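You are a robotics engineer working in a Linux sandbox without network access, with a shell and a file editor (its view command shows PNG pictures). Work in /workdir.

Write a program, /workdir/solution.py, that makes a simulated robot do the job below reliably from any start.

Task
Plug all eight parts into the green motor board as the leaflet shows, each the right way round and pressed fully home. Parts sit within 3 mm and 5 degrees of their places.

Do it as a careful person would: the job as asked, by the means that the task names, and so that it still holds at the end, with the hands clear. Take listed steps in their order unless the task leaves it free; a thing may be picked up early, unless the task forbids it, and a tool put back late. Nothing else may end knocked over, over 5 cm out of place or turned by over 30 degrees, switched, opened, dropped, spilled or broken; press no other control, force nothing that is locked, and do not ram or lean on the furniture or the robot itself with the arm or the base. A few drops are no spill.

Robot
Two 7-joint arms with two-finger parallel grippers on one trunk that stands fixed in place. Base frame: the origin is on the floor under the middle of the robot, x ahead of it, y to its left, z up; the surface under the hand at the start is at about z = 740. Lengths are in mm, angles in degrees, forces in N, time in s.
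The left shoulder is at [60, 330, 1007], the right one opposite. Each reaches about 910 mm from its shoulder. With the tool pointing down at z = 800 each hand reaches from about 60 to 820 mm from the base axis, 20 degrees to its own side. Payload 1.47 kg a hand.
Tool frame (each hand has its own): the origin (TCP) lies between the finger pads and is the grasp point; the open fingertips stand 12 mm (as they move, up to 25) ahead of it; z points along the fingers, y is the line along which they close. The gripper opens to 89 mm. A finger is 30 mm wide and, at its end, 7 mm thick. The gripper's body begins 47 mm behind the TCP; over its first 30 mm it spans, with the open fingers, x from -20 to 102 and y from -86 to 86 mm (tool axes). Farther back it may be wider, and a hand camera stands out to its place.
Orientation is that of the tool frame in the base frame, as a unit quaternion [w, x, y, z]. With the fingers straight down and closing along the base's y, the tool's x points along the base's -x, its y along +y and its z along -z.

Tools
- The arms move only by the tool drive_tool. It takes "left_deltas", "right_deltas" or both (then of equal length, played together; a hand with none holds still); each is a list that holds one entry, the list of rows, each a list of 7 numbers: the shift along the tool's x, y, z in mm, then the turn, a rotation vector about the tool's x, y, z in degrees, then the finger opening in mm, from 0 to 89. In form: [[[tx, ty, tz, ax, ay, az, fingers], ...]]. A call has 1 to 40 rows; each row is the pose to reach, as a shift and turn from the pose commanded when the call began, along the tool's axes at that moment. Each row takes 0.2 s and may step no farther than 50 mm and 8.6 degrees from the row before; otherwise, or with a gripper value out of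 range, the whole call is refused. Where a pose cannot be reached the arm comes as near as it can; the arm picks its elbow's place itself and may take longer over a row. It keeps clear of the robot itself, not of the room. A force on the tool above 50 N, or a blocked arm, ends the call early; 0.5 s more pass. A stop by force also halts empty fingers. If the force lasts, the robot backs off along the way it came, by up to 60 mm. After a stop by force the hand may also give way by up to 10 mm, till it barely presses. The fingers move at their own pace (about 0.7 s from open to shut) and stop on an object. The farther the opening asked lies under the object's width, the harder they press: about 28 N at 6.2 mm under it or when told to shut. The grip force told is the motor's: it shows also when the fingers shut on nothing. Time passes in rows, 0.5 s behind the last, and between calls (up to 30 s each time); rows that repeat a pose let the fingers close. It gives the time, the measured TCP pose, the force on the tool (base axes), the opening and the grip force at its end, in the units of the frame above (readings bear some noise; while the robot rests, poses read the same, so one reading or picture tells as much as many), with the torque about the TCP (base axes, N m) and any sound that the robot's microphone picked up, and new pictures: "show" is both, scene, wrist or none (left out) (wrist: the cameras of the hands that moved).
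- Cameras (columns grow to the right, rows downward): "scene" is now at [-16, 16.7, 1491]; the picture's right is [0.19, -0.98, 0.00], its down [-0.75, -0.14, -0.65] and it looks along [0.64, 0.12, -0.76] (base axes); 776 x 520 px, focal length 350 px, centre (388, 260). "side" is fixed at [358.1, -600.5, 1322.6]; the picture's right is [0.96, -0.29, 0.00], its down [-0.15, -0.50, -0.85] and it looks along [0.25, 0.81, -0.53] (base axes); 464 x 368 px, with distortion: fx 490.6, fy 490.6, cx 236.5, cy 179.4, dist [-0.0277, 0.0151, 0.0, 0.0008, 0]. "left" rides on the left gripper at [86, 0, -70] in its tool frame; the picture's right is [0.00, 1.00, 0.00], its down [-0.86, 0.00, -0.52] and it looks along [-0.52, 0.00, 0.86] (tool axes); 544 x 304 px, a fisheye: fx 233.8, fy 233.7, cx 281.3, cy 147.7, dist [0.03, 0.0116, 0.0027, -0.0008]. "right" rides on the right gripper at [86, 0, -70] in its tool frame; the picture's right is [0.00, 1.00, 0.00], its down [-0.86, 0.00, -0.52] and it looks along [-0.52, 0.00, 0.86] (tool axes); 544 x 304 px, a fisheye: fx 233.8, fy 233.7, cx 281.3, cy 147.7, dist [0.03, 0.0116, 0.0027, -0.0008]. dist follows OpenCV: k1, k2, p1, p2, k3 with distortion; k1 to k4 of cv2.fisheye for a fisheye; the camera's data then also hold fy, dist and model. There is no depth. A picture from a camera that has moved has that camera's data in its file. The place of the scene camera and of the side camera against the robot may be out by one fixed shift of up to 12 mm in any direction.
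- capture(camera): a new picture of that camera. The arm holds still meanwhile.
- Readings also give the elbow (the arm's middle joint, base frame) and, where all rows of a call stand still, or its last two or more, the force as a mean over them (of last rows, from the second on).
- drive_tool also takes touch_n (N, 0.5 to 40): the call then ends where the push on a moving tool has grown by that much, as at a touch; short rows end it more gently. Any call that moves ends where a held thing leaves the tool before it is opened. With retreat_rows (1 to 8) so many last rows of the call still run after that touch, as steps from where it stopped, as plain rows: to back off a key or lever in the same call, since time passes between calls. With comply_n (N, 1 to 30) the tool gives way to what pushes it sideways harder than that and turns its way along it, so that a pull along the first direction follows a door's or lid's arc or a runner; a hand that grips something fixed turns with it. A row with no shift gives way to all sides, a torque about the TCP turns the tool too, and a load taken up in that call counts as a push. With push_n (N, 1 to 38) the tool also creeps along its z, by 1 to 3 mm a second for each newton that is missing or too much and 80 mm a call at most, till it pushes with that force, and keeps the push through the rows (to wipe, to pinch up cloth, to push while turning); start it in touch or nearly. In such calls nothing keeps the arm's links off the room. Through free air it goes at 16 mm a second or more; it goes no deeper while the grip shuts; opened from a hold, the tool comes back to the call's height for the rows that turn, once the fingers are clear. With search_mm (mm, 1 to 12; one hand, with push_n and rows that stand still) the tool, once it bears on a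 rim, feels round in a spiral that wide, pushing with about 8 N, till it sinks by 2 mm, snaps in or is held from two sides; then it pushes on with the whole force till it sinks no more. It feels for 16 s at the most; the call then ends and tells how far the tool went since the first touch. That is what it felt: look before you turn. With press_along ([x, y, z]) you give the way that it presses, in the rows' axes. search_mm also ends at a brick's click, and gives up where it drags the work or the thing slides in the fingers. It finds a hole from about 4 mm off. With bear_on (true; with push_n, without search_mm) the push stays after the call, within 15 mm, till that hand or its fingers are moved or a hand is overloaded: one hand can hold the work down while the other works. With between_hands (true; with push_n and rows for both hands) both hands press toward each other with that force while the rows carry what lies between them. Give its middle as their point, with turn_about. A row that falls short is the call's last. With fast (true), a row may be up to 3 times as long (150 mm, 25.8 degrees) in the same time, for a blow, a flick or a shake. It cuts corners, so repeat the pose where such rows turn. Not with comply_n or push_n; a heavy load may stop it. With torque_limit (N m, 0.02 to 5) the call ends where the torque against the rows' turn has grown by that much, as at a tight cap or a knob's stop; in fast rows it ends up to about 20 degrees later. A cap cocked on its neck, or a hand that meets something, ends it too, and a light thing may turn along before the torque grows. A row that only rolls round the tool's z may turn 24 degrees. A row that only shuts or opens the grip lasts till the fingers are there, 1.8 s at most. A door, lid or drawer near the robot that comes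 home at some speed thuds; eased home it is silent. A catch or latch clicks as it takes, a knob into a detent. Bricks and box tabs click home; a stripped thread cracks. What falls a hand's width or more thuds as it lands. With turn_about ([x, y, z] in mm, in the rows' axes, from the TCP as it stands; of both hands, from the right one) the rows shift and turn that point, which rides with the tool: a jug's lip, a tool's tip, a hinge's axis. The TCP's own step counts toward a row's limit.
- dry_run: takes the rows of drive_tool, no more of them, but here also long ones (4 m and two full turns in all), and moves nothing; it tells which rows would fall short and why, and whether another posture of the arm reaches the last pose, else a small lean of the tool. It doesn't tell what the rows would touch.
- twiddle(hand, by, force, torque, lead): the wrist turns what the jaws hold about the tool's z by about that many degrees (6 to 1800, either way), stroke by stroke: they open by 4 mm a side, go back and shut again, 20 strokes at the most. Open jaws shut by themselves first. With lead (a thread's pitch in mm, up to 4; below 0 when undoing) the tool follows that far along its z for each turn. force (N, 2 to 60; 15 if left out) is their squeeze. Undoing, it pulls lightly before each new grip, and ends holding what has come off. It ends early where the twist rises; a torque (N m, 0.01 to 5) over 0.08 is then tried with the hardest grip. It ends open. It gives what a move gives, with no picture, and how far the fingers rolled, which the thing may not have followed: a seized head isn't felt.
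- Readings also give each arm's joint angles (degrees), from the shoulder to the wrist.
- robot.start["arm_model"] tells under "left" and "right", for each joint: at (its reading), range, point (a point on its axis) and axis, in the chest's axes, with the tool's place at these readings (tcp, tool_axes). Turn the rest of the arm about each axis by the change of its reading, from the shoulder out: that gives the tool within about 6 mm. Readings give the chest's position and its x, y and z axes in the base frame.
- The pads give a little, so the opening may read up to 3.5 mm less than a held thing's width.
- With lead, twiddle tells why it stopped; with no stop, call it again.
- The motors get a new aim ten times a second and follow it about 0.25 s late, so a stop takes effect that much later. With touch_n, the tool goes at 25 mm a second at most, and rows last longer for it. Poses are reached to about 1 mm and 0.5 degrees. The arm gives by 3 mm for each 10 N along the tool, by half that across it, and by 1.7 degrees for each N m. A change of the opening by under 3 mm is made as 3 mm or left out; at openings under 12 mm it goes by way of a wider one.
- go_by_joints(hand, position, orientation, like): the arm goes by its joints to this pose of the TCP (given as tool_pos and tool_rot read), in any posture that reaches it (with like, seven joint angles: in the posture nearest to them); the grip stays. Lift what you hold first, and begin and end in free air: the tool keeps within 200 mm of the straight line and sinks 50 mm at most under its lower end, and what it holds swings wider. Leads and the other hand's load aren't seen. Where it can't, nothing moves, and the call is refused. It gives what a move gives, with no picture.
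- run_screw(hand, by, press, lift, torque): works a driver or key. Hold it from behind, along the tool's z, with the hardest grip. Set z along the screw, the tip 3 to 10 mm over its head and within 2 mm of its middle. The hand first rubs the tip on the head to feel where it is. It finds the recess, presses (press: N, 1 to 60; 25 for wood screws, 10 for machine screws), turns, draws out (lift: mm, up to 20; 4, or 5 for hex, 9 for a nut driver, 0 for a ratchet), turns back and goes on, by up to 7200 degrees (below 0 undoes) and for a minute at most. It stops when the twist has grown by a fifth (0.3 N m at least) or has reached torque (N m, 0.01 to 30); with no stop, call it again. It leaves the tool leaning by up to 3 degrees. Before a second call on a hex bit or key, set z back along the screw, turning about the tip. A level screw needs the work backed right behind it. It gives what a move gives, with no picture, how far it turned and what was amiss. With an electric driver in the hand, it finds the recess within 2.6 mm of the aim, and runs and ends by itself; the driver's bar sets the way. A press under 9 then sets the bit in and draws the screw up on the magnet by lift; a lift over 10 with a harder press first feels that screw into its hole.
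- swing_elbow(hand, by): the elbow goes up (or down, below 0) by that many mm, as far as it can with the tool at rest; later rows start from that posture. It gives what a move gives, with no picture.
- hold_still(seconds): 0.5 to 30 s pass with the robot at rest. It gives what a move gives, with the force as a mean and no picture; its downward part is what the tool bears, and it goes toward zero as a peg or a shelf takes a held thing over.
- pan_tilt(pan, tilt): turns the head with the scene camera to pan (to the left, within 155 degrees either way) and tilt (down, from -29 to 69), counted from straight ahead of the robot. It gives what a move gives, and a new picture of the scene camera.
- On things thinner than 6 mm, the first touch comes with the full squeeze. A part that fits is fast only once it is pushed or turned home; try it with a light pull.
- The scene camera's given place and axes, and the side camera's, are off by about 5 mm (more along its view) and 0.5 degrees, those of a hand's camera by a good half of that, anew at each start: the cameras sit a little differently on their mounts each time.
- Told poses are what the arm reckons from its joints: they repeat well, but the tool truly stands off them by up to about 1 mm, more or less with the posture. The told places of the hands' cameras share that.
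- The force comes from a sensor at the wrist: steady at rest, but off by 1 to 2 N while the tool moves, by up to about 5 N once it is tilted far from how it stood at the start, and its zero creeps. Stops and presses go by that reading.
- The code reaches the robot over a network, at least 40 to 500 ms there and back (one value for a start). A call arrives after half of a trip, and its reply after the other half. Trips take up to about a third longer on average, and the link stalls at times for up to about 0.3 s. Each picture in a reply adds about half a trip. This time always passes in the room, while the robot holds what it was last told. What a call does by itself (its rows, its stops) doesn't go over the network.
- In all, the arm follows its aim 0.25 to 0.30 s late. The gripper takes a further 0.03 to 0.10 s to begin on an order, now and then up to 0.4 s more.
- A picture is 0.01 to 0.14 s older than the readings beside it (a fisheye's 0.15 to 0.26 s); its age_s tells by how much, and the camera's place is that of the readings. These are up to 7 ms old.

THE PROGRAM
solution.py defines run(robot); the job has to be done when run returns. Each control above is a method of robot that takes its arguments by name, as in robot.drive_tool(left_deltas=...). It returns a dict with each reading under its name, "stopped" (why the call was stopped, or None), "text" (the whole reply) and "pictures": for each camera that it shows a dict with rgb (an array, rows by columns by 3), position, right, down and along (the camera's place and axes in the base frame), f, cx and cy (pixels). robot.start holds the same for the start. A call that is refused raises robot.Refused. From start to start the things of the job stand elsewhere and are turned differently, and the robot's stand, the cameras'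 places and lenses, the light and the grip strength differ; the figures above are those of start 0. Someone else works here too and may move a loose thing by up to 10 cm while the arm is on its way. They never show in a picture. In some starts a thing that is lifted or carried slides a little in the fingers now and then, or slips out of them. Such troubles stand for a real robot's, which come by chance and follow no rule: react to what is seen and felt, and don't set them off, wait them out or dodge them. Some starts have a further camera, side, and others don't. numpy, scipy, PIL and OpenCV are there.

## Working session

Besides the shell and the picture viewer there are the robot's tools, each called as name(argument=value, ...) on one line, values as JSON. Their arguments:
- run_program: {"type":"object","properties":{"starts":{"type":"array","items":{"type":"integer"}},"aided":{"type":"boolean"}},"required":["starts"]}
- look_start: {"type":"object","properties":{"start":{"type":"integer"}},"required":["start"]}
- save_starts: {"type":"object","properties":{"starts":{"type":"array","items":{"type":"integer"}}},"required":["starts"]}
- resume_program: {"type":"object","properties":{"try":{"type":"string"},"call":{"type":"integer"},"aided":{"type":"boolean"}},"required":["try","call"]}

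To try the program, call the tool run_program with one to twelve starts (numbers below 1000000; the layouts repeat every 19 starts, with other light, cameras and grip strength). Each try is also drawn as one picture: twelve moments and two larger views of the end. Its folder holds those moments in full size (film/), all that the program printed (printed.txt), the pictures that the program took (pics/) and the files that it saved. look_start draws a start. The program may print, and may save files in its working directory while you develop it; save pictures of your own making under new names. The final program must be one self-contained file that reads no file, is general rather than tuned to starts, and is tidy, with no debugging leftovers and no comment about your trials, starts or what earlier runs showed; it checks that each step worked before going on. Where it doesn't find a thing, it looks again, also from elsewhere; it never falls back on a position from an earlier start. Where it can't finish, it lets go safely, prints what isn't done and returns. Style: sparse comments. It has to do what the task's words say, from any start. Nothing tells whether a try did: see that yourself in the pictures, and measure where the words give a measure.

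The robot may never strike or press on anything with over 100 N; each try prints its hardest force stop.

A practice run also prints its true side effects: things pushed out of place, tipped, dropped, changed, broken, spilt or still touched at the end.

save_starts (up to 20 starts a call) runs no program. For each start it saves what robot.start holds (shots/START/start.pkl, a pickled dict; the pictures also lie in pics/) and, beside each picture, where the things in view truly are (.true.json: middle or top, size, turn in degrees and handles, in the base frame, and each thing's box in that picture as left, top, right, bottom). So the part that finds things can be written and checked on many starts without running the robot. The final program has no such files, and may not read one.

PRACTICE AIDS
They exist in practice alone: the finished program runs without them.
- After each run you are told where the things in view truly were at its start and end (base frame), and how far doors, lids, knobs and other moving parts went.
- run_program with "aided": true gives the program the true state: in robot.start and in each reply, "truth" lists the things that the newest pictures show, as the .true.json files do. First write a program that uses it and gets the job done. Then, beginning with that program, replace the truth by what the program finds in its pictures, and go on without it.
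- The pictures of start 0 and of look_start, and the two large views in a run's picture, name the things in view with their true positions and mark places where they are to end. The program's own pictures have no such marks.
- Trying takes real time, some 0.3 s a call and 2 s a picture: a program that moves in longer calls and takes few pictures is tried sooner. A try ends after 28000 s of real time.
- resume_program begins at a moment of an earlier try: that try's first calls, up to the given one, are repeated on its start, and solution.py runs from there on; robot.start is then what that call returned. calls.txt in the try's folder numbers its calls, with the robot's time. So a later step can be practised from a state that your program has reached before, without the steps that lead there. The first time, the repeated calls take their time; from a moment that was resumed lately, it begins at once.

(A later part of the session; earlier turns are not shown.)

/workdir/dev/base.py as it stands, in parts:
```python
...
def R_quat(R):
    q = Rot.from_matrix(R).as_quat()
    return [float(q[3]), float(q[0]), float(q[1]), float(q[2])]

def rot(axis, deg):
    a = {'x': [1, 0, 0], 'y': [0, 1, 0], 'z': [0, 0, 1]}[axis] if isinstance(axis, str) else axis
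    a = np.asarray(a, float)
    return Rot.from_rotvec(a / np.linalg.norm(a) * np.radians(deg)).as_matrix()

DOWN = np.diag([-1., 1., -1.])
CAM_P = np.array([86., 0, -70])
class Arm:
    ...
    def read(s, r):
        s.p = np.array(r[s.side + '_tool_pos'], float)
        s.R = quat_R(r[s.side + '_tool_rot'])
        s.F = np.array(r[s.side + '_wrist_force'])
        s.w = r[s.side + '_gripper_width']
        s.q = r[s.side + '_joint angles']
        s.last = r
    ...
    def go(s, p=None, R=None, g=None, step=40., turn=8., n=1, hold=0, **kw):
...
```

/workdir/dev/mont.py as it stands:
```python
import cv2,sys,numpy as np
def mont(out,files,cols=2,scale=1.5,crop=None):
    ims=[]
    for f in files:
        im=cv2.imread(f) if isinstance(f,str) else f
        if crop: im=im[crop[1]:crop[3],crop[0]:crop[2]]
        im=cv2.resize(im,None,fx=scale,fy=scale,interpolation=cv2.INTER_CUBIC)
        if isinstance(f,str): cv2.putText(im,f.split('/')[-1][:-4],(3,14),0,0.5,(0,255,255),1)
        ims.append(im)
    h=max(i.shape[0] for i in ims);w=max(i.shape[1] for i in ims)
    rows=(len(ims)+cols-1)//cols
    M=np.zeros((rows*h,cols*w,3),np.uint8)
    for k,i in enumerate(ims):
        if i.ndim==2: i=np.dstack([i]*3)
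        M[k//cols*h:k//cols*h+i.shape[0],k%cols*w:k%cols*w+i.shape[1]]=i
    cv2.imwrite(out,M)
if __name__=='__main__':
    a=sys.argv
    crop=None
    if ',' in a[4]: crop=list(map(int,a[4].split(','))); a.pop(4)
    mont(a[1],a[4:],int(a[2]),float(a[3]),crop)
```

View /workdir/v/a.png

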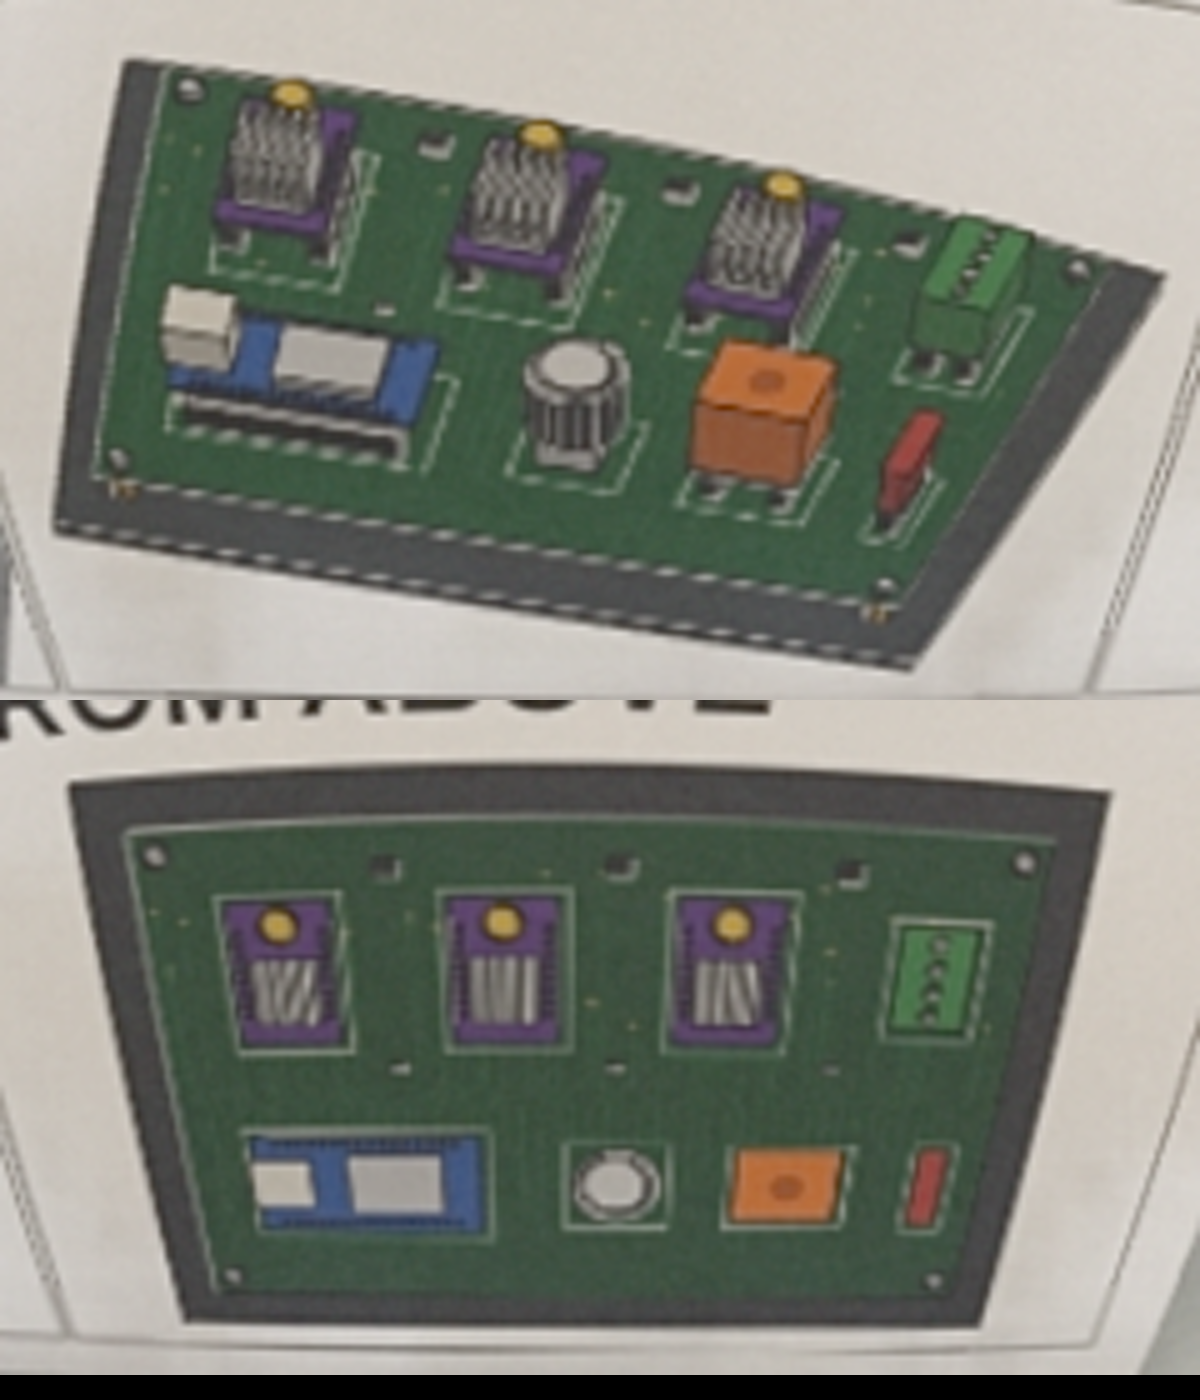

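```bash
cd /workdir; cat > dev/kin.py <<'EOF'
def skew(a):
    return np.array([[0, -a[2], a[1]], [a[2], 0, -a[0]], [-a[1], a[0], 0]])

def expm(v):
    return cv2.Rodrigues(np.asarray(v, float))[0]

def logm(R):
    return Rot.from_matrix(R).as_rotvec()

class Kin:
    def __init__(s, start, side):
        m = start['arm_model'][side]
        A = np.array(start['chest axes']).T
        c = np.array(start['chest position'])
        s.at = np.array(m['at'])
        s.lo, s.hi = np.array(m['range']).T
        s.pt = np.array(m['point']) @ A.T + c
        s.ax = np.array(m['axis']) @ A.T
        s.ax /= np.linalg.norm(s.ax, axis=1)[:, None]
        s.tcp = A @ m['tcp'] + c
        s.R0 = A @ np.array(m['tool_axes']).T
    def fk(s, q):
        R, t = np.eye(3), np.zeros(3)
        P, W = [], []
        for i in range(7):
            P.append(R @ s.pt[i] + t); W.append(R @ s.ax[i])
            Q = expm(s.ax[i] * np.radians(q[i] - s.at[i]))
            t = t + R @ (s.pt[i] - Q @ s.pt[i]); R = R @ Q
        return R @ s.tcp + t, R @ s.R0, np.array(P), np.array(W)
EOF
python3 - <<'EOF'
exec(open('dev/base.py').read()); exec(open('dev/kin.py').read())
d=pickle.load(open('shots/13/start.pkl','rb'))
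np.set_printoptions(precision=2,suppress=True)
for side,q in (('left',[104.4, -53.7, -73.2, 123.1, -51.0, 82.5, -129.6]),('right',[56.1, -31.6, -42.6, 132.4, -21.7, 73.2, -155.3])):
    K=Kin(d,side)
    p,R,P,W=K.fk(q); print(p,R)
    p,R,P,W=K.fk(np.zeros(7)); print(p);print(R);print(P);print(W)
    for j4 in (-3,10,20,23,30,40,60):
        p,R,P,W=K.fk([0,0,0,j4,0,0,0]); print(j4,np.linalg.norm(P[4]-P[0]))
EOF
cat > dev/e3.py <<'EOF'
def run(robot):
    L, Rr = Arm(robot, 'left'), Arm(robot, 'right')
    for x in (700, 740, 760, 770, 780, 790, 800):
        rows = L.rows([x, 330, 800], DOWN, 89)
        r = robot.dry_run(left_deltas=[rows]); print(x, {k: v for k, v in r.items()})
    for a in (-30, -50, -70, -90):
        rows = L.rows([600, 200, 900], DOWN @ rot('z', a), 89)
        r = robot.dry_run(left_deltas=[rows]); print(a, r['text'])
    r = L.go([760, 330, 1000], DOWN @ rot('z', 0)); print(r['text'], r.keys())
    r = L.go([560, 330, 800], DOWN @ rot('z', 0)); print(r['text'], r.keys())
    r = robot.go_by_joints(hand='left', position=[500, 300, 900], orientation=R_quat(DOWN @ rot('z', -90))); print(r['text'])
    r = robot.hold_still(seconds=1); print(r['text'])
EOF
cat dev/base.py dev/kin.py dev/e3.py > solution.py
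```

```text
[480.33 250.22 950.4 ] [[-1.  0.  0.]
 [ 0.  1. -0.]
 [-0. -0. -1.]]
[ -41.11  330.12 1889.34]
[[-1.  0.  0.]
 [-0. -1.  0.]
 [ 0.  0.  1.]]
[[  59.77  330.02 1007.  ]
 [  59.77  330.02 1007.  ]
 [  59.77  330.06 1299.96]
 [ 112.25  330.09 1300.  ]
 [  34.82  330.13 1642.54]
 [  34.82  330.13 1642.54]
 [ -41.13  330.1  1739.54]]
[[ 0.  0. -1.]
 [-0.  1.  0.]
 [-0.  0. -1.]
 [-0.  1. -0.]
 [-0. -0. -1.]
 [-0.  1. -0.]
 [-0. -0. -1.]]
-3 632.4664215048972
10 644.7706591050378
20 648.6388076040457
23 648.8435695240744
30 647.6041152398791
40 641.6746192171279
60 615.3533068319324
[ 420.04 -298.77  999.75] [[-1.  0. -0.]
 [ 0.  1.  0.]
 [ 0.  0. -1.]]
[ -41.04 -330.03 1889.33]
[[-1.  0.  0.]
 [-0. -1.  0.]
 [ 0.  0.  1.]]
[[  60.03 -329.98 1007.  ]
 [  60.03 -329.98 1007.  ]
 [  60.   -329.97 1300.03]
 [ 112.48 -329.92 1300.01]
 [  34.91 -329.94 1642.52]
 [  34.91 -329.94 1642.52]
 [ -41.06 -329.97 1739.53]]
[[ 0.  0.  1.]
 [-0.  1.  0.]
 [-0. -0.  1.]
 [-0.  1.  0.]
 [-0. -0.  1.]
 [-0.  1. -0.]
 [ 0.  0.  1.]]
-3 632.4470146366692
10 644.7621614620347
20 648.6387711341654
23 648.8460721247858
30 647.6125282976445
40 641.6914044621881
60 615.3863431002086
```

run_program(starts=[10])

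```text
start 10: the program ran to its end; ended at 11 s after 15 calls; force stops 0; side effects: none; picture: runs/004_start10/film.png
truly, at the start (base frame, mm): motor board middle [722.0, 234.0, 759.0], turned 15.0 degrees; processor module middle [647.0, 13.0, 762.0], turned -90.0 degrees; motor driver middle [645.0, -80.0, 763.0], turned -63.0 degrees; motor driver middle [753.0, -30.0, 763.0], turned -90.0 degrees; motor driver middle [753.0, -85.0, 763.0], turned -90.0 degrees; relay middle [700.0, 25.0, 767.0], turned -90.0 degrees; fuse middle [718.0, -49.0, 754.0], turned -68.0 degrees; terminal plug middle [700.0, -85.0, 762.0], turned -90.0 degrees; speed knob middle [657.0, -35.0, 760.0], turned 173.0 degrees; module board middle [695.0, -30.0, 749.0], turned -90.0 degrees
truly, at the end (base frame, mm): motor board middle [722.0, 234.0, 759.0], turned 15.0 degrees; processor module middle [647.0, 13.0, 762.0], turned -90.0 degrees; motor driver middle [645.0, -80.0, 763.0], turned -63.0 degrees; motor driver middle [753.0, -30.0, 763.0], turned -90.0 degrees; motor driver middle [753.0, -85.0, 763.0], turned -90.0 degrees; relay middle [700.0, 25.0, 767.0], turned -90.0 degrees; fuse middle [718.0, -49.0, 754.0], turned -68.0 degrees; terminal plug middle [700.0, -85.0, 762.0], turned -90.0 degrees; speed knob middle [657.0, -35.0, 760.0], turned 173.0 degrees; module board middle [695.0, -30.0, 749.0], turned -90.0 degrees
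_tool_pos: [426.4, -179.3, 1047.5]
right_tool_rot: [0.001, 0.0, 1.0, 0.0]
right_wrist_force: [0.2, 0.3, 0.1]
right_moment: [-0.04, 0.03, 0.0]
right_gripper_width: 88.8
right_grasp_force: 0.1
right_joint angles: [83.5, -27.5, -49.5, 119.4, -21.0, 79.9, -138.8]
right_elbow: [88.0, -439.0, 1282.9]
left joints allow a turn about the tool's z of: [30.0, -360.0]
chest position: [-0.2, 0.0, 1007.1]
chest axes: [[1.0, 0.0001, 0.0001], [-0.0001, 1.0, 0.0], [-0.0001, 0.0, 1.0]]
head pan, tilt: [3.9, 47.3] dict_keys(['stopped', 'text', 'clock', 'left_tool_pos', 'left_tool_rot', 'left_wrist_force', 'left_moment', 'left_gripper_width', 'left_grasp_force', 'left_joint angles', 'left_elbow', 'right_tool_pos', 'right_tool_rot', 'right_wrist_force', 'right_moment', 'right_gripper_width', 'right_grasp_force', 'right_joint angles', 'right_elbow', "left joints allow a turn about the tool's z of", 'chest position', 'chest axes', 'head pan, tilt', 'pictures'])
clock: 9.3
left_tool_pos: [499.5, 299.6, 900.3]
left_tool_rot: [-0.001, 0.708, -0.706, -0.001]
left_wrist_force: [-0.1, 0.3, 0.0]
left_moment: [-0.04, -0.01, 0.0]
left_gripper_width: 88.8
left_grasp_force: 0.0
left_joint angles: [-4.1, -0.8, 8.1, 129.4, 0.0, 51.3, -86.0]
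left_elbow: [108.8, 326.0, 1301.0]
right_tool_pos: [426.4, -179.2, 1047.5]
right_tool_rot: [0.001, 0.0, 1.0, 0.0]
right_wrist_force: [0.1, 0.0, 0.2]
right_moment: [0.0, 0.02, 0.0]
right_gripper_width: 88.8
right_grasp_force: 0.0
right_joint angles: [83.5, -27.5, -49.5, 119.4, -21.0, 79.9, -138.8]
right_elbow: [88.0, -439.0, 1282.9]
chest position: [-0.2, 0.0, 1007.1]
chest axes: [[1.0, 0.0, 0.0001], [0.0, 1.0, 0.0], [-0.0001, 0.0, 1.0]]
head pan, tilt: [3.9, 47.3]
clock: 10.9
left_tool_pos: [499.9, 299.7, 900.3]
left_tool_rot: [0.001, -0.706, 0.708, 0.001]
left_wrist_force: [0.0, 0.4, 0.1]
left_mean force: [-0.04, 0.39, 0.09]
left_moment: [-0.06, 0.0, 0.0]
left_gripper_width: 88.8
left_grasp_force: 0.0
left_joint angles: [-4.1, -0.7, 8.1, 129.4, 0.0, 51.3, -86.1]
left_elbow: [108.8, 326.0, 1301.0]
right_tool_pos: [426.5, -179.2, 1047.4]
right_tool_rot: [0.001, 0.0, 1.0, 0.0]
right_wrist_force: [0.1, 0.2, 0.4]
right_mean force: [0.11, 0.06, 0.19]
right_moment: [-0.03, 0.02, 0.0]
right_gripper_width: 88.8
right_grasp_force: 0.1
right_joint angles: [83.5, -27.5, -49.5, 119.4, -21.0, 79.9, -138.8]
right_elbow: [88.0, -439.0, 1282.9]
chest position: [-0.1, 0.0, 1007.1]
chest axes: [[1.0, 0.0, 0.0], [0.0, 1.0, 0.0], [0.0, 0.0, 1.0]]
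head pan, tilt: [3.9, 47.3]
```

```bash
cd /workdir; head -c 4500 runs/004_start10/printed.txt
```

```text
700 {'stopped': None, 'text': 'every row is in reach', 'every row is in reach': '', 'pictures': {}}
740 {'stopped': None, 'text': 'every row is in reach', 'every row is in reach': '', 'pictures': {}}
760 {'stopped': None, 'text': 'every row is in reach', 'every row is in reach': '', 'pictures': {}}
770 {'stopped': None, 'text': 'every row is in reach', 'every row is in reach': '', 'pictures': {}}
780 {'stopped': None, 'text': 'every row is in reach', 'every row is in reach': '', 'pictures': {}}
790 {'stopped': None, 'text': 'left hand would fall short: row 13 (row 13: joint 7 at its end (1 is at the shoulder); short by 9.0 mm and 0.0 degrees; no clear posture reaches the last pose from here; it does with the tool turned by [0.0, -15.0, 0.0] degrees about the base axes)', 'left hand would fall short': 'row 13 (row 13: joint 7 at its end (1 is at the shoulder); short by 9.0 mm and 0.0 degrees; no clear posture reaches the last pose from here; it does with the tool turned by [0.0, -15.0, 0.0] degrees about the base axes)', 'pictures': {}}
800 {'stopped': None, 'text': 'left hand would fall short: row 13 (row 13: joint 7 at its end (1 is at the shoulder); short by 23.0 mm and 0.0 degrees; no clear posture reaches the last pose from here; it does with the tool turned by [0.0, -15.0, 0.0] degrees about the base axes)', 'left hand would fall short': 'row 13 (row 13: joint 7 at its end (1 is at the shoulder); short by 23.0 mm and 0.0 degrees; no clear posture reaches the last pose from here; it does with the tool turned by [0.0, -15.0, 0.0] degrees about the base axes)', 'pictures': {}}
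-30 every row is in reach
-50 every row is in reach
-70 every row is in reach
-90 every row is in reach
clock: 4.5
left_tool_pos: [736.6, 321.5, 1004.7]
left_tool_rot: [0.0, 0.0, 1.0, -0.001]
left_wrist_force: [0.0, -0.2, -0.2]
left_moment: [0.03, 0.0, 0.0]
left_gripper_width: 88.8
left_grasp_force: 0.1
left_joint angles: [-4.1, 56.8, 20.0, 25.7, -16.7, 98.7, -175.4]
left_elbow: [332.9, 332.0, 1126.0]
left hand out of reach, approached as far as the arm can: row 10 (row 10: joint 7 at its end (1 is at the shoulder); short by 26.0 mm and 0.0 degrees)
right_tool_pos: [426.6, -179.4, 1047.5]
right_tool_rot: [0.001, 0.0, 1.0, 0.0]
right_wrist_force: [0.1, -0.1, 0.3]
right_moment: [0.02, 0.02, 0.0]
right_gripper_width: 88.8
right_grasp_force: 0.1
right_joint angles: [83.5, -27.5, -49.5, 119.4, -21.0, 79.9, -138.8]
right_elbow: [88.0, -439.0, 1282.9]
left joints allow a turn about the tool's z of: [0.0, -360.0]
chest position: [-0.1, 0.0, 1007.1]
chest axes: [[1.0, 0.0001, 0.0], [-0.0001, 1.0, 0.0], [0.0, 0.0, 1.0]]
head pan, tilt: [3.9, 47.3] dict_keys(['stopped', 'text', 'clock', 'left_tool_pos', 'left_tool_rot', 'left_wrist_force', 'left_moment', 'left_gripper_width', 'left_grasp_force', 'left_joint angles', 'left_elbow', 'left hand out of reach, approached as far as the arm can', 'right_tool_pos', 'right_tool_rot', 'right_wrist_force', 'right_moment', 'right_gripper_width', 'right_grasp_force', 'right_joint angles', 'right_elbow', "left joints allow a turn about the tool's z of", 'chest position', 'chest axes', 'head pan, tilt', 'pictures'])
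clock: 6.8
left_tool_pos: [560.1, 329.9, 799.7]
left_tool_rot: [0.0, 0.0, 1.0, 0.0]
left_wrist_force: [-0.4, 0.4, 0.4]
left_moment: [-0.06, -0.06, 0.0]
left_gripper_width: 88.8
left_grasp_force: 0.0
left_joint angles: [-28.3, 22.7, 29.2, 120.8, -16.9, 40.4, -168.1]
left_elbow: [209.0, 380.9, 1260.0]
right_tool_pos: [426.4, -179.3, 1047.5]
right_tool_rot: [0.001, 0.0, 1.0, 0.0]
right_wrist_force: [0.2, 0.3, 0.1]
right_moment: [-0.04, 0.03, 0.0]
right_gripper_width: 88.8
right_grasp_force: 0.1
right_joint angles: [83.5, -27.5, -49.5, 119.4, -21.0, 79.9, -138.8]
right_elbow: [88.0, -439.0, 1282.9]
left joints allow a turn about the tool's z of: [30.0, -360.0]
chest position: [-0.2, 0.0, 1007.1]
chest axes: [[1.0, 0.0001, 0.0001], [-0.0001, 1.0, 0.0], [-0.0001, 0.0, 1.0]]
head pan, tilt: [3.9, 47.3] dict_keys(['stopped', 'text', 'clock', 'left_tool_pos', 'left_tool_rot', 'left_wrist_force', 'left_moment', 'left_gripper_width', 'left_grasp_force', 'left_joint angles', 'left_elbow', 'right_tool_pos', 'right_tool_rot', 'right_wrist_force', 'right_moment', 'right_gripper_width', 'right_grasp_force', 'right_joint angles', 'right_elbow', "left joints allow a turn about the tool's z of", 'chest position', 'chest axes', 'head pan, tilt', 'pictures'])
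clock: 9.3
left_tool_pos: [499.5, 299.6, 900.3]
left_tool_rot: [-0.00
```

```bash
cd /workdir; python3 - <<'EOF'
import pickle,cv2,numpy as np
for s in range(19):
    d=pickle.load(open(f'shots/{s}/start.pkl','rb'))
    o=[]
    for c in ('left','right'):
        p=d['pictures'][c]; im=p['rgb']; g=cv2.cvtColor(im,cv2.COLOR_RGB2GRAY).astype(np.float32)
        G=np.hypot(cv2.Sobel(g,-1,1,0),cv2.Sobel(g,-1,0,1))/8
        g2=cv2.GaussianBlur(g,(0,0),2);G2=np.hypot(cv2.Sobel(g2,-1,1,0),cv2.Sobel(g2,-1,0,1))/8
        a=np.percentile(G[170:290,100:460],99)/np.percentile(G2[170:290,100:460],99)
        n=np.median(np.abs(g-cv2.GaussianBlur(g,(0,0),1.5))[20:100,200:350])*1.5
        o.append(f"{c} sharp {a:.2f} noise {n:.1f} col {np.median(im[20:100,200:350].reshape(-1,3),0)} f {p['f']} {p['cx']} {p['cy']} {im.shape[:2]}")
    print(s,*o)
EOF
```

```text
0 left sharp 2.22 noise 0.6 col [136. 132. 111.] f 233.8 281.3 147.7 (304, 544) right sharp 2.17 noise 1.5 col [146. 143. 119.] f 233.8 281.3 147.7 (304, 544)
1 left sharp 2.34 noise 1.0 col [123. 132. 126.] f 233.8 281.3 147.7 (304, 544) right sharp 2.20 noise 1.9 col [116. 119. 111.] f 233.8 281.3 147.7 (304, 544)
2 left sharp 2.49 noise 2.1 col [193. 188. 169.] f 233.8 281.3 147.7 (304, 544) right sharp 2.04 noise 0.7 col [156. 157. 139.] f 233.8 281.3 147.7 (304, 544)
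3 left sharp 2.41 noise 1.7 col [154. 148. 126.] f 233.8 281.3 147.7 (304, 544) right sharp 2.46 noise 1.6 col [141. 140. 119.] f 233.8 281.3 147.7 (304, 544)
4 left sharp 1.90 noise 0.9 col [159. 153. 129.] f 233.8 281.3 147.7 (304, 544) right sharp 2.17 noise 0.8 col [166. 154. 126.] f 233.8 281.3 147.7 (304, 544)
5 left sharp 2.08 noise 0.9 col [116. 120. 112.] f 233.8 281.3 147.7 (304, 544) right sharp 2.50 noise 1.5 col [126. 127. 122.] f 233.8 281.3 147.7 (304, 544)
6 left sharp 2.07 noise 1.8 col [109. 111. 100.] f 233.8 281.3 147.7 (304, 544) right sharp 1.82 noise 0.9 col [159. 150. 130.] f 233.8 281.3 147.7 (304, 544)
7 left sharp 1.90 noise 0.9 col [188. 198. 176.] f 233.8 281.3 147.7 (304, 544) right sharp 2.38 noise 1.4 col [149. 148. 128.] f 233.8 281.3 147.7 (304, 544)
8 left sharp 2.07 noise 1.1 col [159. 160. 149.] f 233.8 281.3 147.7 (304, 544) right sharp 2.27 noise 0.8 col [137. 145. 138.] f 233.8 281.3 147.7 (304, 544)
9 left sharp 2.35 noise 1.7 col [184. 187. 168.] f 233.8 281.3 147.7 (304, 544) right sharp 2.29 noise 1.4 col [146. 147. 130.] f 233.8 281.3 147.7 (304, 544)
10 left sharp 2.16 noise 0.7 col [155. 157. 141.] f 233.8 281.3 147.7 (304, 544) right sharp 2.11 noise 1.5 col [133. 137. 125.] f 233.8 281.3 147.7 (304, 544)
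11 left sharp 2.11 noise 1.4 col [131. 143. 135.] f 233.8 281.3 147.7 (304, 544) right sharp 2.17 noise 0.8 col [170. 175. 154.] f 233.8 281.3 147.7 (304, 544)
12 left sharp 2.55 noise 0.7 col [168. 158. 134.] f 233.8 281.3 147.7 (304, 544) right sharp 2.25 noise 0.8 col [136. 125. 105.] f 233.8 281.3 147.7 (304, 544)
13 left sharp 2.01 noise 2.3 col [224. 219. 203.] f 233.8 281.3 147.7 (304, 544) right sharp 2.39 noise 1.1 col [170. 171. 163.] f 233.8 281.3 147.7 (304, 544)
14 left sharp 2.22 noise 1.1 col [154. 150. 131.] f 233.8 281.3 147.7 (304, 544) right sharp 2.36 noise 1.0 col [164. 163. 144.] f 233.8 281.3 147.7 (304, 544)
15 left sharp 2.43 noise 1.6 col [109. 111.  99.] f 233.8 281.3 147.7 (304, 544) right sharp 2.19 noise 0.7 col [121. 120. 105.] f 233.8 281.3 147.7 (304, 544)
16 left sharp 2.56 noise 1.5 col [144. 148. 131.] f 233.8 281.3 147.7 (304, 544) right sharp 2.17 noise 1.4 col [146. 153. 135.] f 233.8 281.3 147.7 (304, 544)
17 left sharp 2.50 noise 1.2 col [169. 173. 155.] f 233.8 281.3 147.7 (304, 544) right sharp 2.31 noise 0.9 col [153. 146. 124.] f 233.8 281.3 147.7 (304, 544)
18 left sharp 2.40 noise 1.5 col [156. 164. 149.] f 233.8 281.3 147.7 (304, 544) right sharp 2.05 noise 2.0 col [156. 160. 143.] f 233.8 281.3 147.7 (304, 544)
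```

```bash
cd /workdir; cat >> dev/base.py <<'EOF'

def tool_R(yaw, th=0.):
    """Camera side toward azimuth yaw; th > 0 raises the camera side."""
    return rot('z', yaw) @ rot('y', -th) @ np.diag([1., -1., -1.])

def jgo(A, p, R, like=None):
    kw = {} if like is None else {'like': [float(x) for x in like]}
    try:
        r = A.robot.go_by_joints(hand=A.side, position=[float(x) for x in p], orientation=R_quat(R), **kw)
    except A.robot.Refused as e:
        print('refused', e); return None
    A.read(r); A.cp, A.cR = np.array(p, float), R.copy()
    return r

def sgo(A, p, R, up=60, **kw):
    rows = A.rows(p, R, A.g)
    if len(rows) <= 40 and 'every row' in A.robot.dry_run(**{A.side + '_deltas': [rows]})['text']:
        return A.go(p, R, **kw)
    A.go(A.cp + [0, 0, up])
    if jgo(A, np.asarray(p) + [0, 0, up], R) is None: return None
    return A.go(p, R, **kw)
EOF
cat > dev/e4.py <<'EOF'
def run(robot):
    T = {}
    for t in robot.start['truth']:
        T.setdefault(t['name'], []).append(t)
    L, Rr = Arm(robot, 'left'), Arm(robot, 'right')
    b = np.array(T['motor board'][0]['centre']); m = np.array(T['module board'][0]['centre'])
    log = []
    def view(A, tgt, yaw, th, z, ang):
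        R = tool_R(yaw, th)
        cam = R @ CAM_P; cz = z + cam[2]
        c = np.array(tgt[:2]) + np.array([np.cos(np.radians(yaw)), np.sin(np.radians(yaw))]) * (cz - tgt[2]) * np.tan(np.radians(ang))
        p = np.array([c[0] - cam[0], c[1] - cam[1], z])
        if sgo(A, p, R) is None: return
        r = robot.capture(camera=A.side)
        r2 = robot.hold_still(seconds=0.5); A.read(r2)
        log.append(dict(side=A.side, p=A.p, R=A.R, q=A.q, pic=r['pictures'][A.side], tag=(tgt, yaw, th)))
        print(A.side, yaw, th, np.round(A.p - p, 1), A.q)
    Rr.go([350, -400, 1000])
    by = T['motor board'][0]['yaw']
    B = lambda x, y: b + rot('z', by) @ [x, y, 3]
    jgo(L, [500, 213, 950], tool_R(0, 30))
    for yaw in (0, 45, 90, -45, -90):
        view(L, B(0, 0), yaw, 31, 810, 0)
    for x in (-55, 0, 55):
        for y, yaw in ((25, by + 90), (-25, by - 90)):
            view(L, B(x, y), yaw, -15, 802, 25)
    for x, y in ((-50, 25), (-50, -25), (50, -25), (50, 25), (0, -25)):
        view(L, B(x, y), by, -15, 802, 25)
    for yaw in (-90, -45, 45, 90, 135):
        view(L, B(0, 0), yaw, -15, 810, 50)
    L.go(L.cp + [0, 0, 100])
    jgo(L, [350, 450, 1000], tool_R(0, 0))
    jgo(Rr, [500, -100, 950], tool_R(0, 30))
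    for yaw in (0, 45, 90, -45, -90):
        view(Rr, m, yaw, 31, 812, 0)
    for n in ('processor module', 'motor driver', 'relay', 'fuse', 'terminal plug', 'speed knob'):
        c = np.array(sorted(T[n], key=lambda t: t['centre'][1])[0]['centre'])
        for yaw, ang in ((0, 20), (0, 55), (-90, 55), (90, 55), (-135, 45)):
            view(Rr, c, yaw, -15, 805, ang)
    pickle.dump((log, T), open('log.pkl', 'wb'))
EOF
cat dev/base.py dev/kin.py dev/e4.py > solution.py
```

```text
(no output)
```

run_program(starts=[17], aided=true)

```text
start 17: the program ran to its end; ended at 286 s after 245 calls; force stops 0; side effects: none; picture: runs/005_start17/film.png
truly, at the start (base frame, mm): motor board middle [543.0, 213.0, 759.0], turned -15.0 degrees; processor module middle [547.0, -37.0, 762.0], turned -90.0 degrees; motor driver middle [653.0, -25.0, 763.0], turned -90.0 degrees; motor driver middle [653.0, -80.0, 763.0], turned -90.0 degrees; motor driver middle [653.0, -135.0, 763.0], turned -90.0 degrees; relay middle [600.0, -25.0, 767.0], turned -90.0 degrees; fuse middle [600.0, -80.0, 762.0], turned -90.0 degrees; terminal plug middle [600.0, -135.0, 762.0], turned -90.0 degrees; speed knob middle [542.0, -107.0, 760.0], turned 17.0 degrees; module board middle [595.0, -80.0, 749.0], turned -90.0 degrees
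truly, at the end (base frame, mm): motor board middle [543.0, 213.0, 759.0], turned -15.0 degrees; processor module middle [547.0, -37.0, 762.0], turned -90.0 degrees; motor driver middle [653.0, -25.0, 763.0], turned -90.0 degrees; motor driver middle [653.0, -80.0, 763.0], turned -90.0 degrees; motor driver middle [653.0, -135.0, 763.0], turned -90.0 degrees; relay middle [600.0, -25.0, 767.0], turned -90.0 degrees; fuse middle [600.0, -80.0, 762.0], turned -90.0 degrees; terminal plug middle [600.0, -135.0, 762.0], turned -90.0 degrees; speed knob middle [542.0, -107.0, 760.0], turned 17.0 degrees; module board middle [595.0, -80.0, 749.0], turned -90.0 degrees; controller leaflet middle [872.0, 172.0, 873.0], turned -88.0 degrees
5.7, 75.8, 68.3, -123.5]
right -45 31 [ 0.2 -0.1 -0.1] [-81.6, -75.2, 101.8, 104.2, 52.7, 53.9, 53.6]
right -90 31 [ 0.2 -0.2  0.1] [-108.5, -80.7, 100.9, 61.6, 46.3, 91.8, 102.4]
right 0 -15 [ 0.2 -0.3 -0.1] [-98.2, -51.0, 115.8, 100.7, 51.6, 78.4, -0.1]
right 0 -15 [-0.5 -0.6 -0.2] [-117.5, -61.0, 121.0, 75.3, 52.7, 86.8, 1.7]
right -90 -15 [ 0.3 -0.   0.1] [-98.0, -54.7, 108.7, 108.6, 74.8, 69.0, 70.1]
right 90 -15 [-0.3  0.2 -0.4] [-103.7, -54.3, 125.4, 87.1, 31.8, 67.7, -72.3]
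right -135 -15 [-0.3 -0.3 -0.1] [-86.1, -71.3, 98.0, 109.9, 88.2, 69.0, 118.0]
right 0 -15 [ 0.3 -0.1  0. ] [-116.9, -66.6, 107.7, 83.3, 60.7, 91.4, -13.0]
right 0 -15 [-0.2  1.   0.9] [-143.9, -76.1, 114.3, 40.9, 62.5, 100.5, -0.7]
right -90 -15 [ 0.3  0.2 -0.5] [-121.1, -66.9, 106.6, 88.8, 79.5, 81.5, 63.8]
right 90 -15 [ 0.   0.6 -0.5] [-117.9, -69.3, 113.0, 72.1, 47.2, 76.2, -88.4]
right -135 -15 [ 0.3 -0.1 -0.5] [-109.1, -88.2, 87.3, 94.7, 101.8, 87.1, 111.0]
right 0 -15 [ 0.   0.4 -0.5] [-102.3, -87.7, 84.2, 83.8, 86.6, 110.9, -6.7]
right 0 -15 [-0.8  0.9 -0.1] [-125.0, -86.2, 86.3, 52.1, 89.9, 110.3, 2.9]
right -90 -15 [-0.3  0.7 -0.2] [-103.3, -85.2, 88.2, 93.9, 99.5, 96.1, 73.5]
right 90 -15 [ 0.3  0.3 -0.1] [-107.4, -92.2, 80.1, 66.4, 81.0, 99.9, -85.6]
right -135 -15 [ 0.4 -0.1  0.3] [-99.0, -67.1, 106.4, 95.4, 80.7, 64.2, 122.5]
right 0 -15 [-0.1 -0.1 -0.1] [-107.8, -55.6, 115.5, 93.5, 52.5, 81.9, -5.3]
right 0 -15 [-0.3  1.1  0.4] [-128.9, -66.5, 121.1, 62.4, 53.9, 91.3, -0.1]
right -90 -15 [0.1 0.1 0.1] [-109.9, -58.3, 110.4, 99.8, 74.6, 73.0, 67.4]
right 90 -15 [-0.2  0.   0.1] [-111.8, -58.3, 124.5, 80.8, 33.9, 69.3, -78.1]
right -135 -15 [0.3 0.5 0. ] [-99.9, -62.2, 107.4, 103.3, 79.6, 61.5, 114.9]
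right 0 -15 [0.2 0.3 0.1] [-110.5, -51.2, 116.6, 99.4, 48.2, 78.3, -10.0]
right 0 -15 [ 0.2  0.6 -0.2] [-130.2, -62.6, 122.5, 70.1, 49.9, 88.0, -6.1]
right -90 -15 [ 0.3 -0.  -0.3] [-113.9, -55.3, 111.1, 103.3, 72.2, 72.0, 61.3]
right 90 -15 [ 0.5  0.5 -0.4] [-114.0, -51.9, 127.3, 90.3, 28.8, 62.6, -80.9]
right -135 -15 [ 0.1 -0.3 -0.1] [-103.6, -56.8, 109.5, 108.2, 77.0, 58.5, 108.3]
right 0 -15 [-0.   0.1 -0.2] [-101.2, -41.2, 118.4, 111.3, 43.5, 70.4, -3.8]
right 0 -15 [-0.1 -0.3 -0.6] [-119.6, -53.5, 124.4, 86.6, 45.8, 80.0, -4.1]
right -90 -15 [ 0.7 -0.2  0.1] [-102.6, -46.9, 110.5, 115.7, 69.3, 64.3, 63.1]
right 90 -15 [ 0.6  0.  -0.3] [-107.7, -42.9, 131.5, 100.5, 21.1, 58.3, -72.2]
right -135 -15 [ 0.3  0.4 -0.3] [-87.7, -64.7, 99.0, 118.4, 85.9, 65.4, 108.5]
```

```bash
cd /workdir; ls runs dev; P=runs/005_start17/pics; ls $P/*left.png | wc -l;  head -30 runs/005_start17/printed.txt; F=($(ls $P/*left.png | tail -n +2)); python3 dev/mont.py v/a.png 2 1.6 ${F[@]:5:6}; python3 dev/mont.py v/b.png 2 1.6 ${F[@]:11:6}
```

```text
dev:
base.py
e1.py
e2.py
e3.py
e4.py
kin.py
mont.py

runs:
002_start13
003_start13
004_start10
005_start17
22
left 0 31 [-0.1 -0.1 -0.3] [-79.6, -38.2, 108.7, 142.0, 98.9, 15.9, -53.7]
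left 45 31 [-0.3  0.   0.2] [-73.3, -66.1, 101.6, 131.6, 58.4, 39.2, 37.7]
left 90 31 [-0.1  0.6  0.2] [-91.6, -76.1, 98.7, 102.9, 46.4, 74.1, 85.1]
left -45 31 [-0.3  0.1 -0.1] [-99.6, -25.8, 107.1, 140.6, 91.8, 38.9, -110.3]
left -90 31 [-0.8  0.   0.3] [-127.3, -36.9, 118.1, 119.3, 69.8, 71.3, -137.9]
left 75.0 -15 [-0.3  0.  -0.2] [-94.6, -47.8, 99.9, 128.2, 69.6, 70.0, 40.0]
left -105.0 -15 [0.2 0.1 0.1] [-98.9, -28.9, 113.7, 133.9, 19.8, 35.8, -103.6]
left 75.0 -15 [0.  0.1 0.2] [36.8, 22.1, -25.0, 120.0, 34.8, 45.8, 62.5]
left -105.0 -15 [-0.1 -0.   0.3] [22.1, 20.1, -8.2, 121.4, -19.1, 40.3, -75.7]
left 75.0 -15 [0.1 0.4 0.1] [34.7, 31.2, -24.8, 106.5, 36.5, 51.4, 63.1]
left -105.0 -15 [-0.1 -0.1  0.3] [20.0, 28.5, -5.9, 108.2, -17.6, 44.8, -77.3]
left -15.0 -15 [ 0.  -0.3 -0.3] [24.9, 11.4, -14.8, 131.5, 1.8, 52.5, -6.5]
left -15.0 -15 [-0.  -0.3 -0.2] [28.3, 11.1, -11.6, 131.7, 3.1, 52.5, -0.8]
left -15.0 -15 [-0.1 -0.2  0.3] [28.2, 27.2, -13.0, 107.9, 6.8, 60.8, -3.6]
left -15.0 -15 [-0.3  0.2  0.2] [24.2, 27.5, -14.5, 107.7, 6.0, 60.8, -8.5]
left -15.0 -15 [-0.4  0.4 -0.1] [29.0, 19.0, -12.9, 120.5, 5.2, 56.2, -2.5]
left -90 -15 [-0.4 -0.1  0. ] [26.8, 21.8, -7.3, 116.1, -15.5, 48.4, -59.2]
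left -45 -15 [ 0.4 -0.1 -0.2] [26.8, 28.4, -11.0, 104.8, -2.5, 60.5, -27.1]
left 45 -15 [ 0.1 -0.1 -0.2] [27.3, 26.4, -21.3, 110.0, 25.3, 57.6, 36.3]
left 90 -15 [ 0.1  0.4 -0.3] [32.5, 19.5, -25.7, 122.8, 35.5, 43.1, 71.2]
left 135 -15 [-0.2  0.1 -0.2] [43.7, 14.8, -31.2, 133.4, 37.8, 25.6, 116.0]
right 0 31 [-0.4 -0.1 -0.1] [-100.4, -31.2, 133.9, 130.8, 26.7, 3.1, 16.3]
right 45 31 [-0.1  0.1  0.6] [-100.7, -35.5, 121.3, 124.7, 92.3, 34.5, -91.7]
right 90 31 [-0.4  0.4 -0.4] [-123.1, -43.6, 125.4, 105.7, 75.8, 68.3, -123.5]
right -45 31 [ 0.2 -0.1 -0.1] [-81.6, -75.2, 101.8, 104.2, 52.7, 53.9, 53.6]
right -90 31 [ 0.2 -0.2  0.1] [-108.5, -80.7, 100.9, 61.6, 46.3, 91.8, 102.4]
right 0 -15 [ 0.2 -0.3 -0.1] [-98.2, -51.0, 115.8, 100.7, 51.6, 78.4, -0.1]
right 0 -15 [-0.5 -0.6 -0.2] [-117.5, -61.0, 121.0, 75.3, 52.7, 86.8, 1.7]
right -90 -15 [ 0.3 -0.   0.1] [-98.0, -54.7, 108.7, 108.6, 74.8, 69.0, 70.1]
right 90 -15 [-0.3  0.2 -0.4] [-103.7, -54.3, 125.4, 87.1, 31.8, 67.7, -72.3]
```

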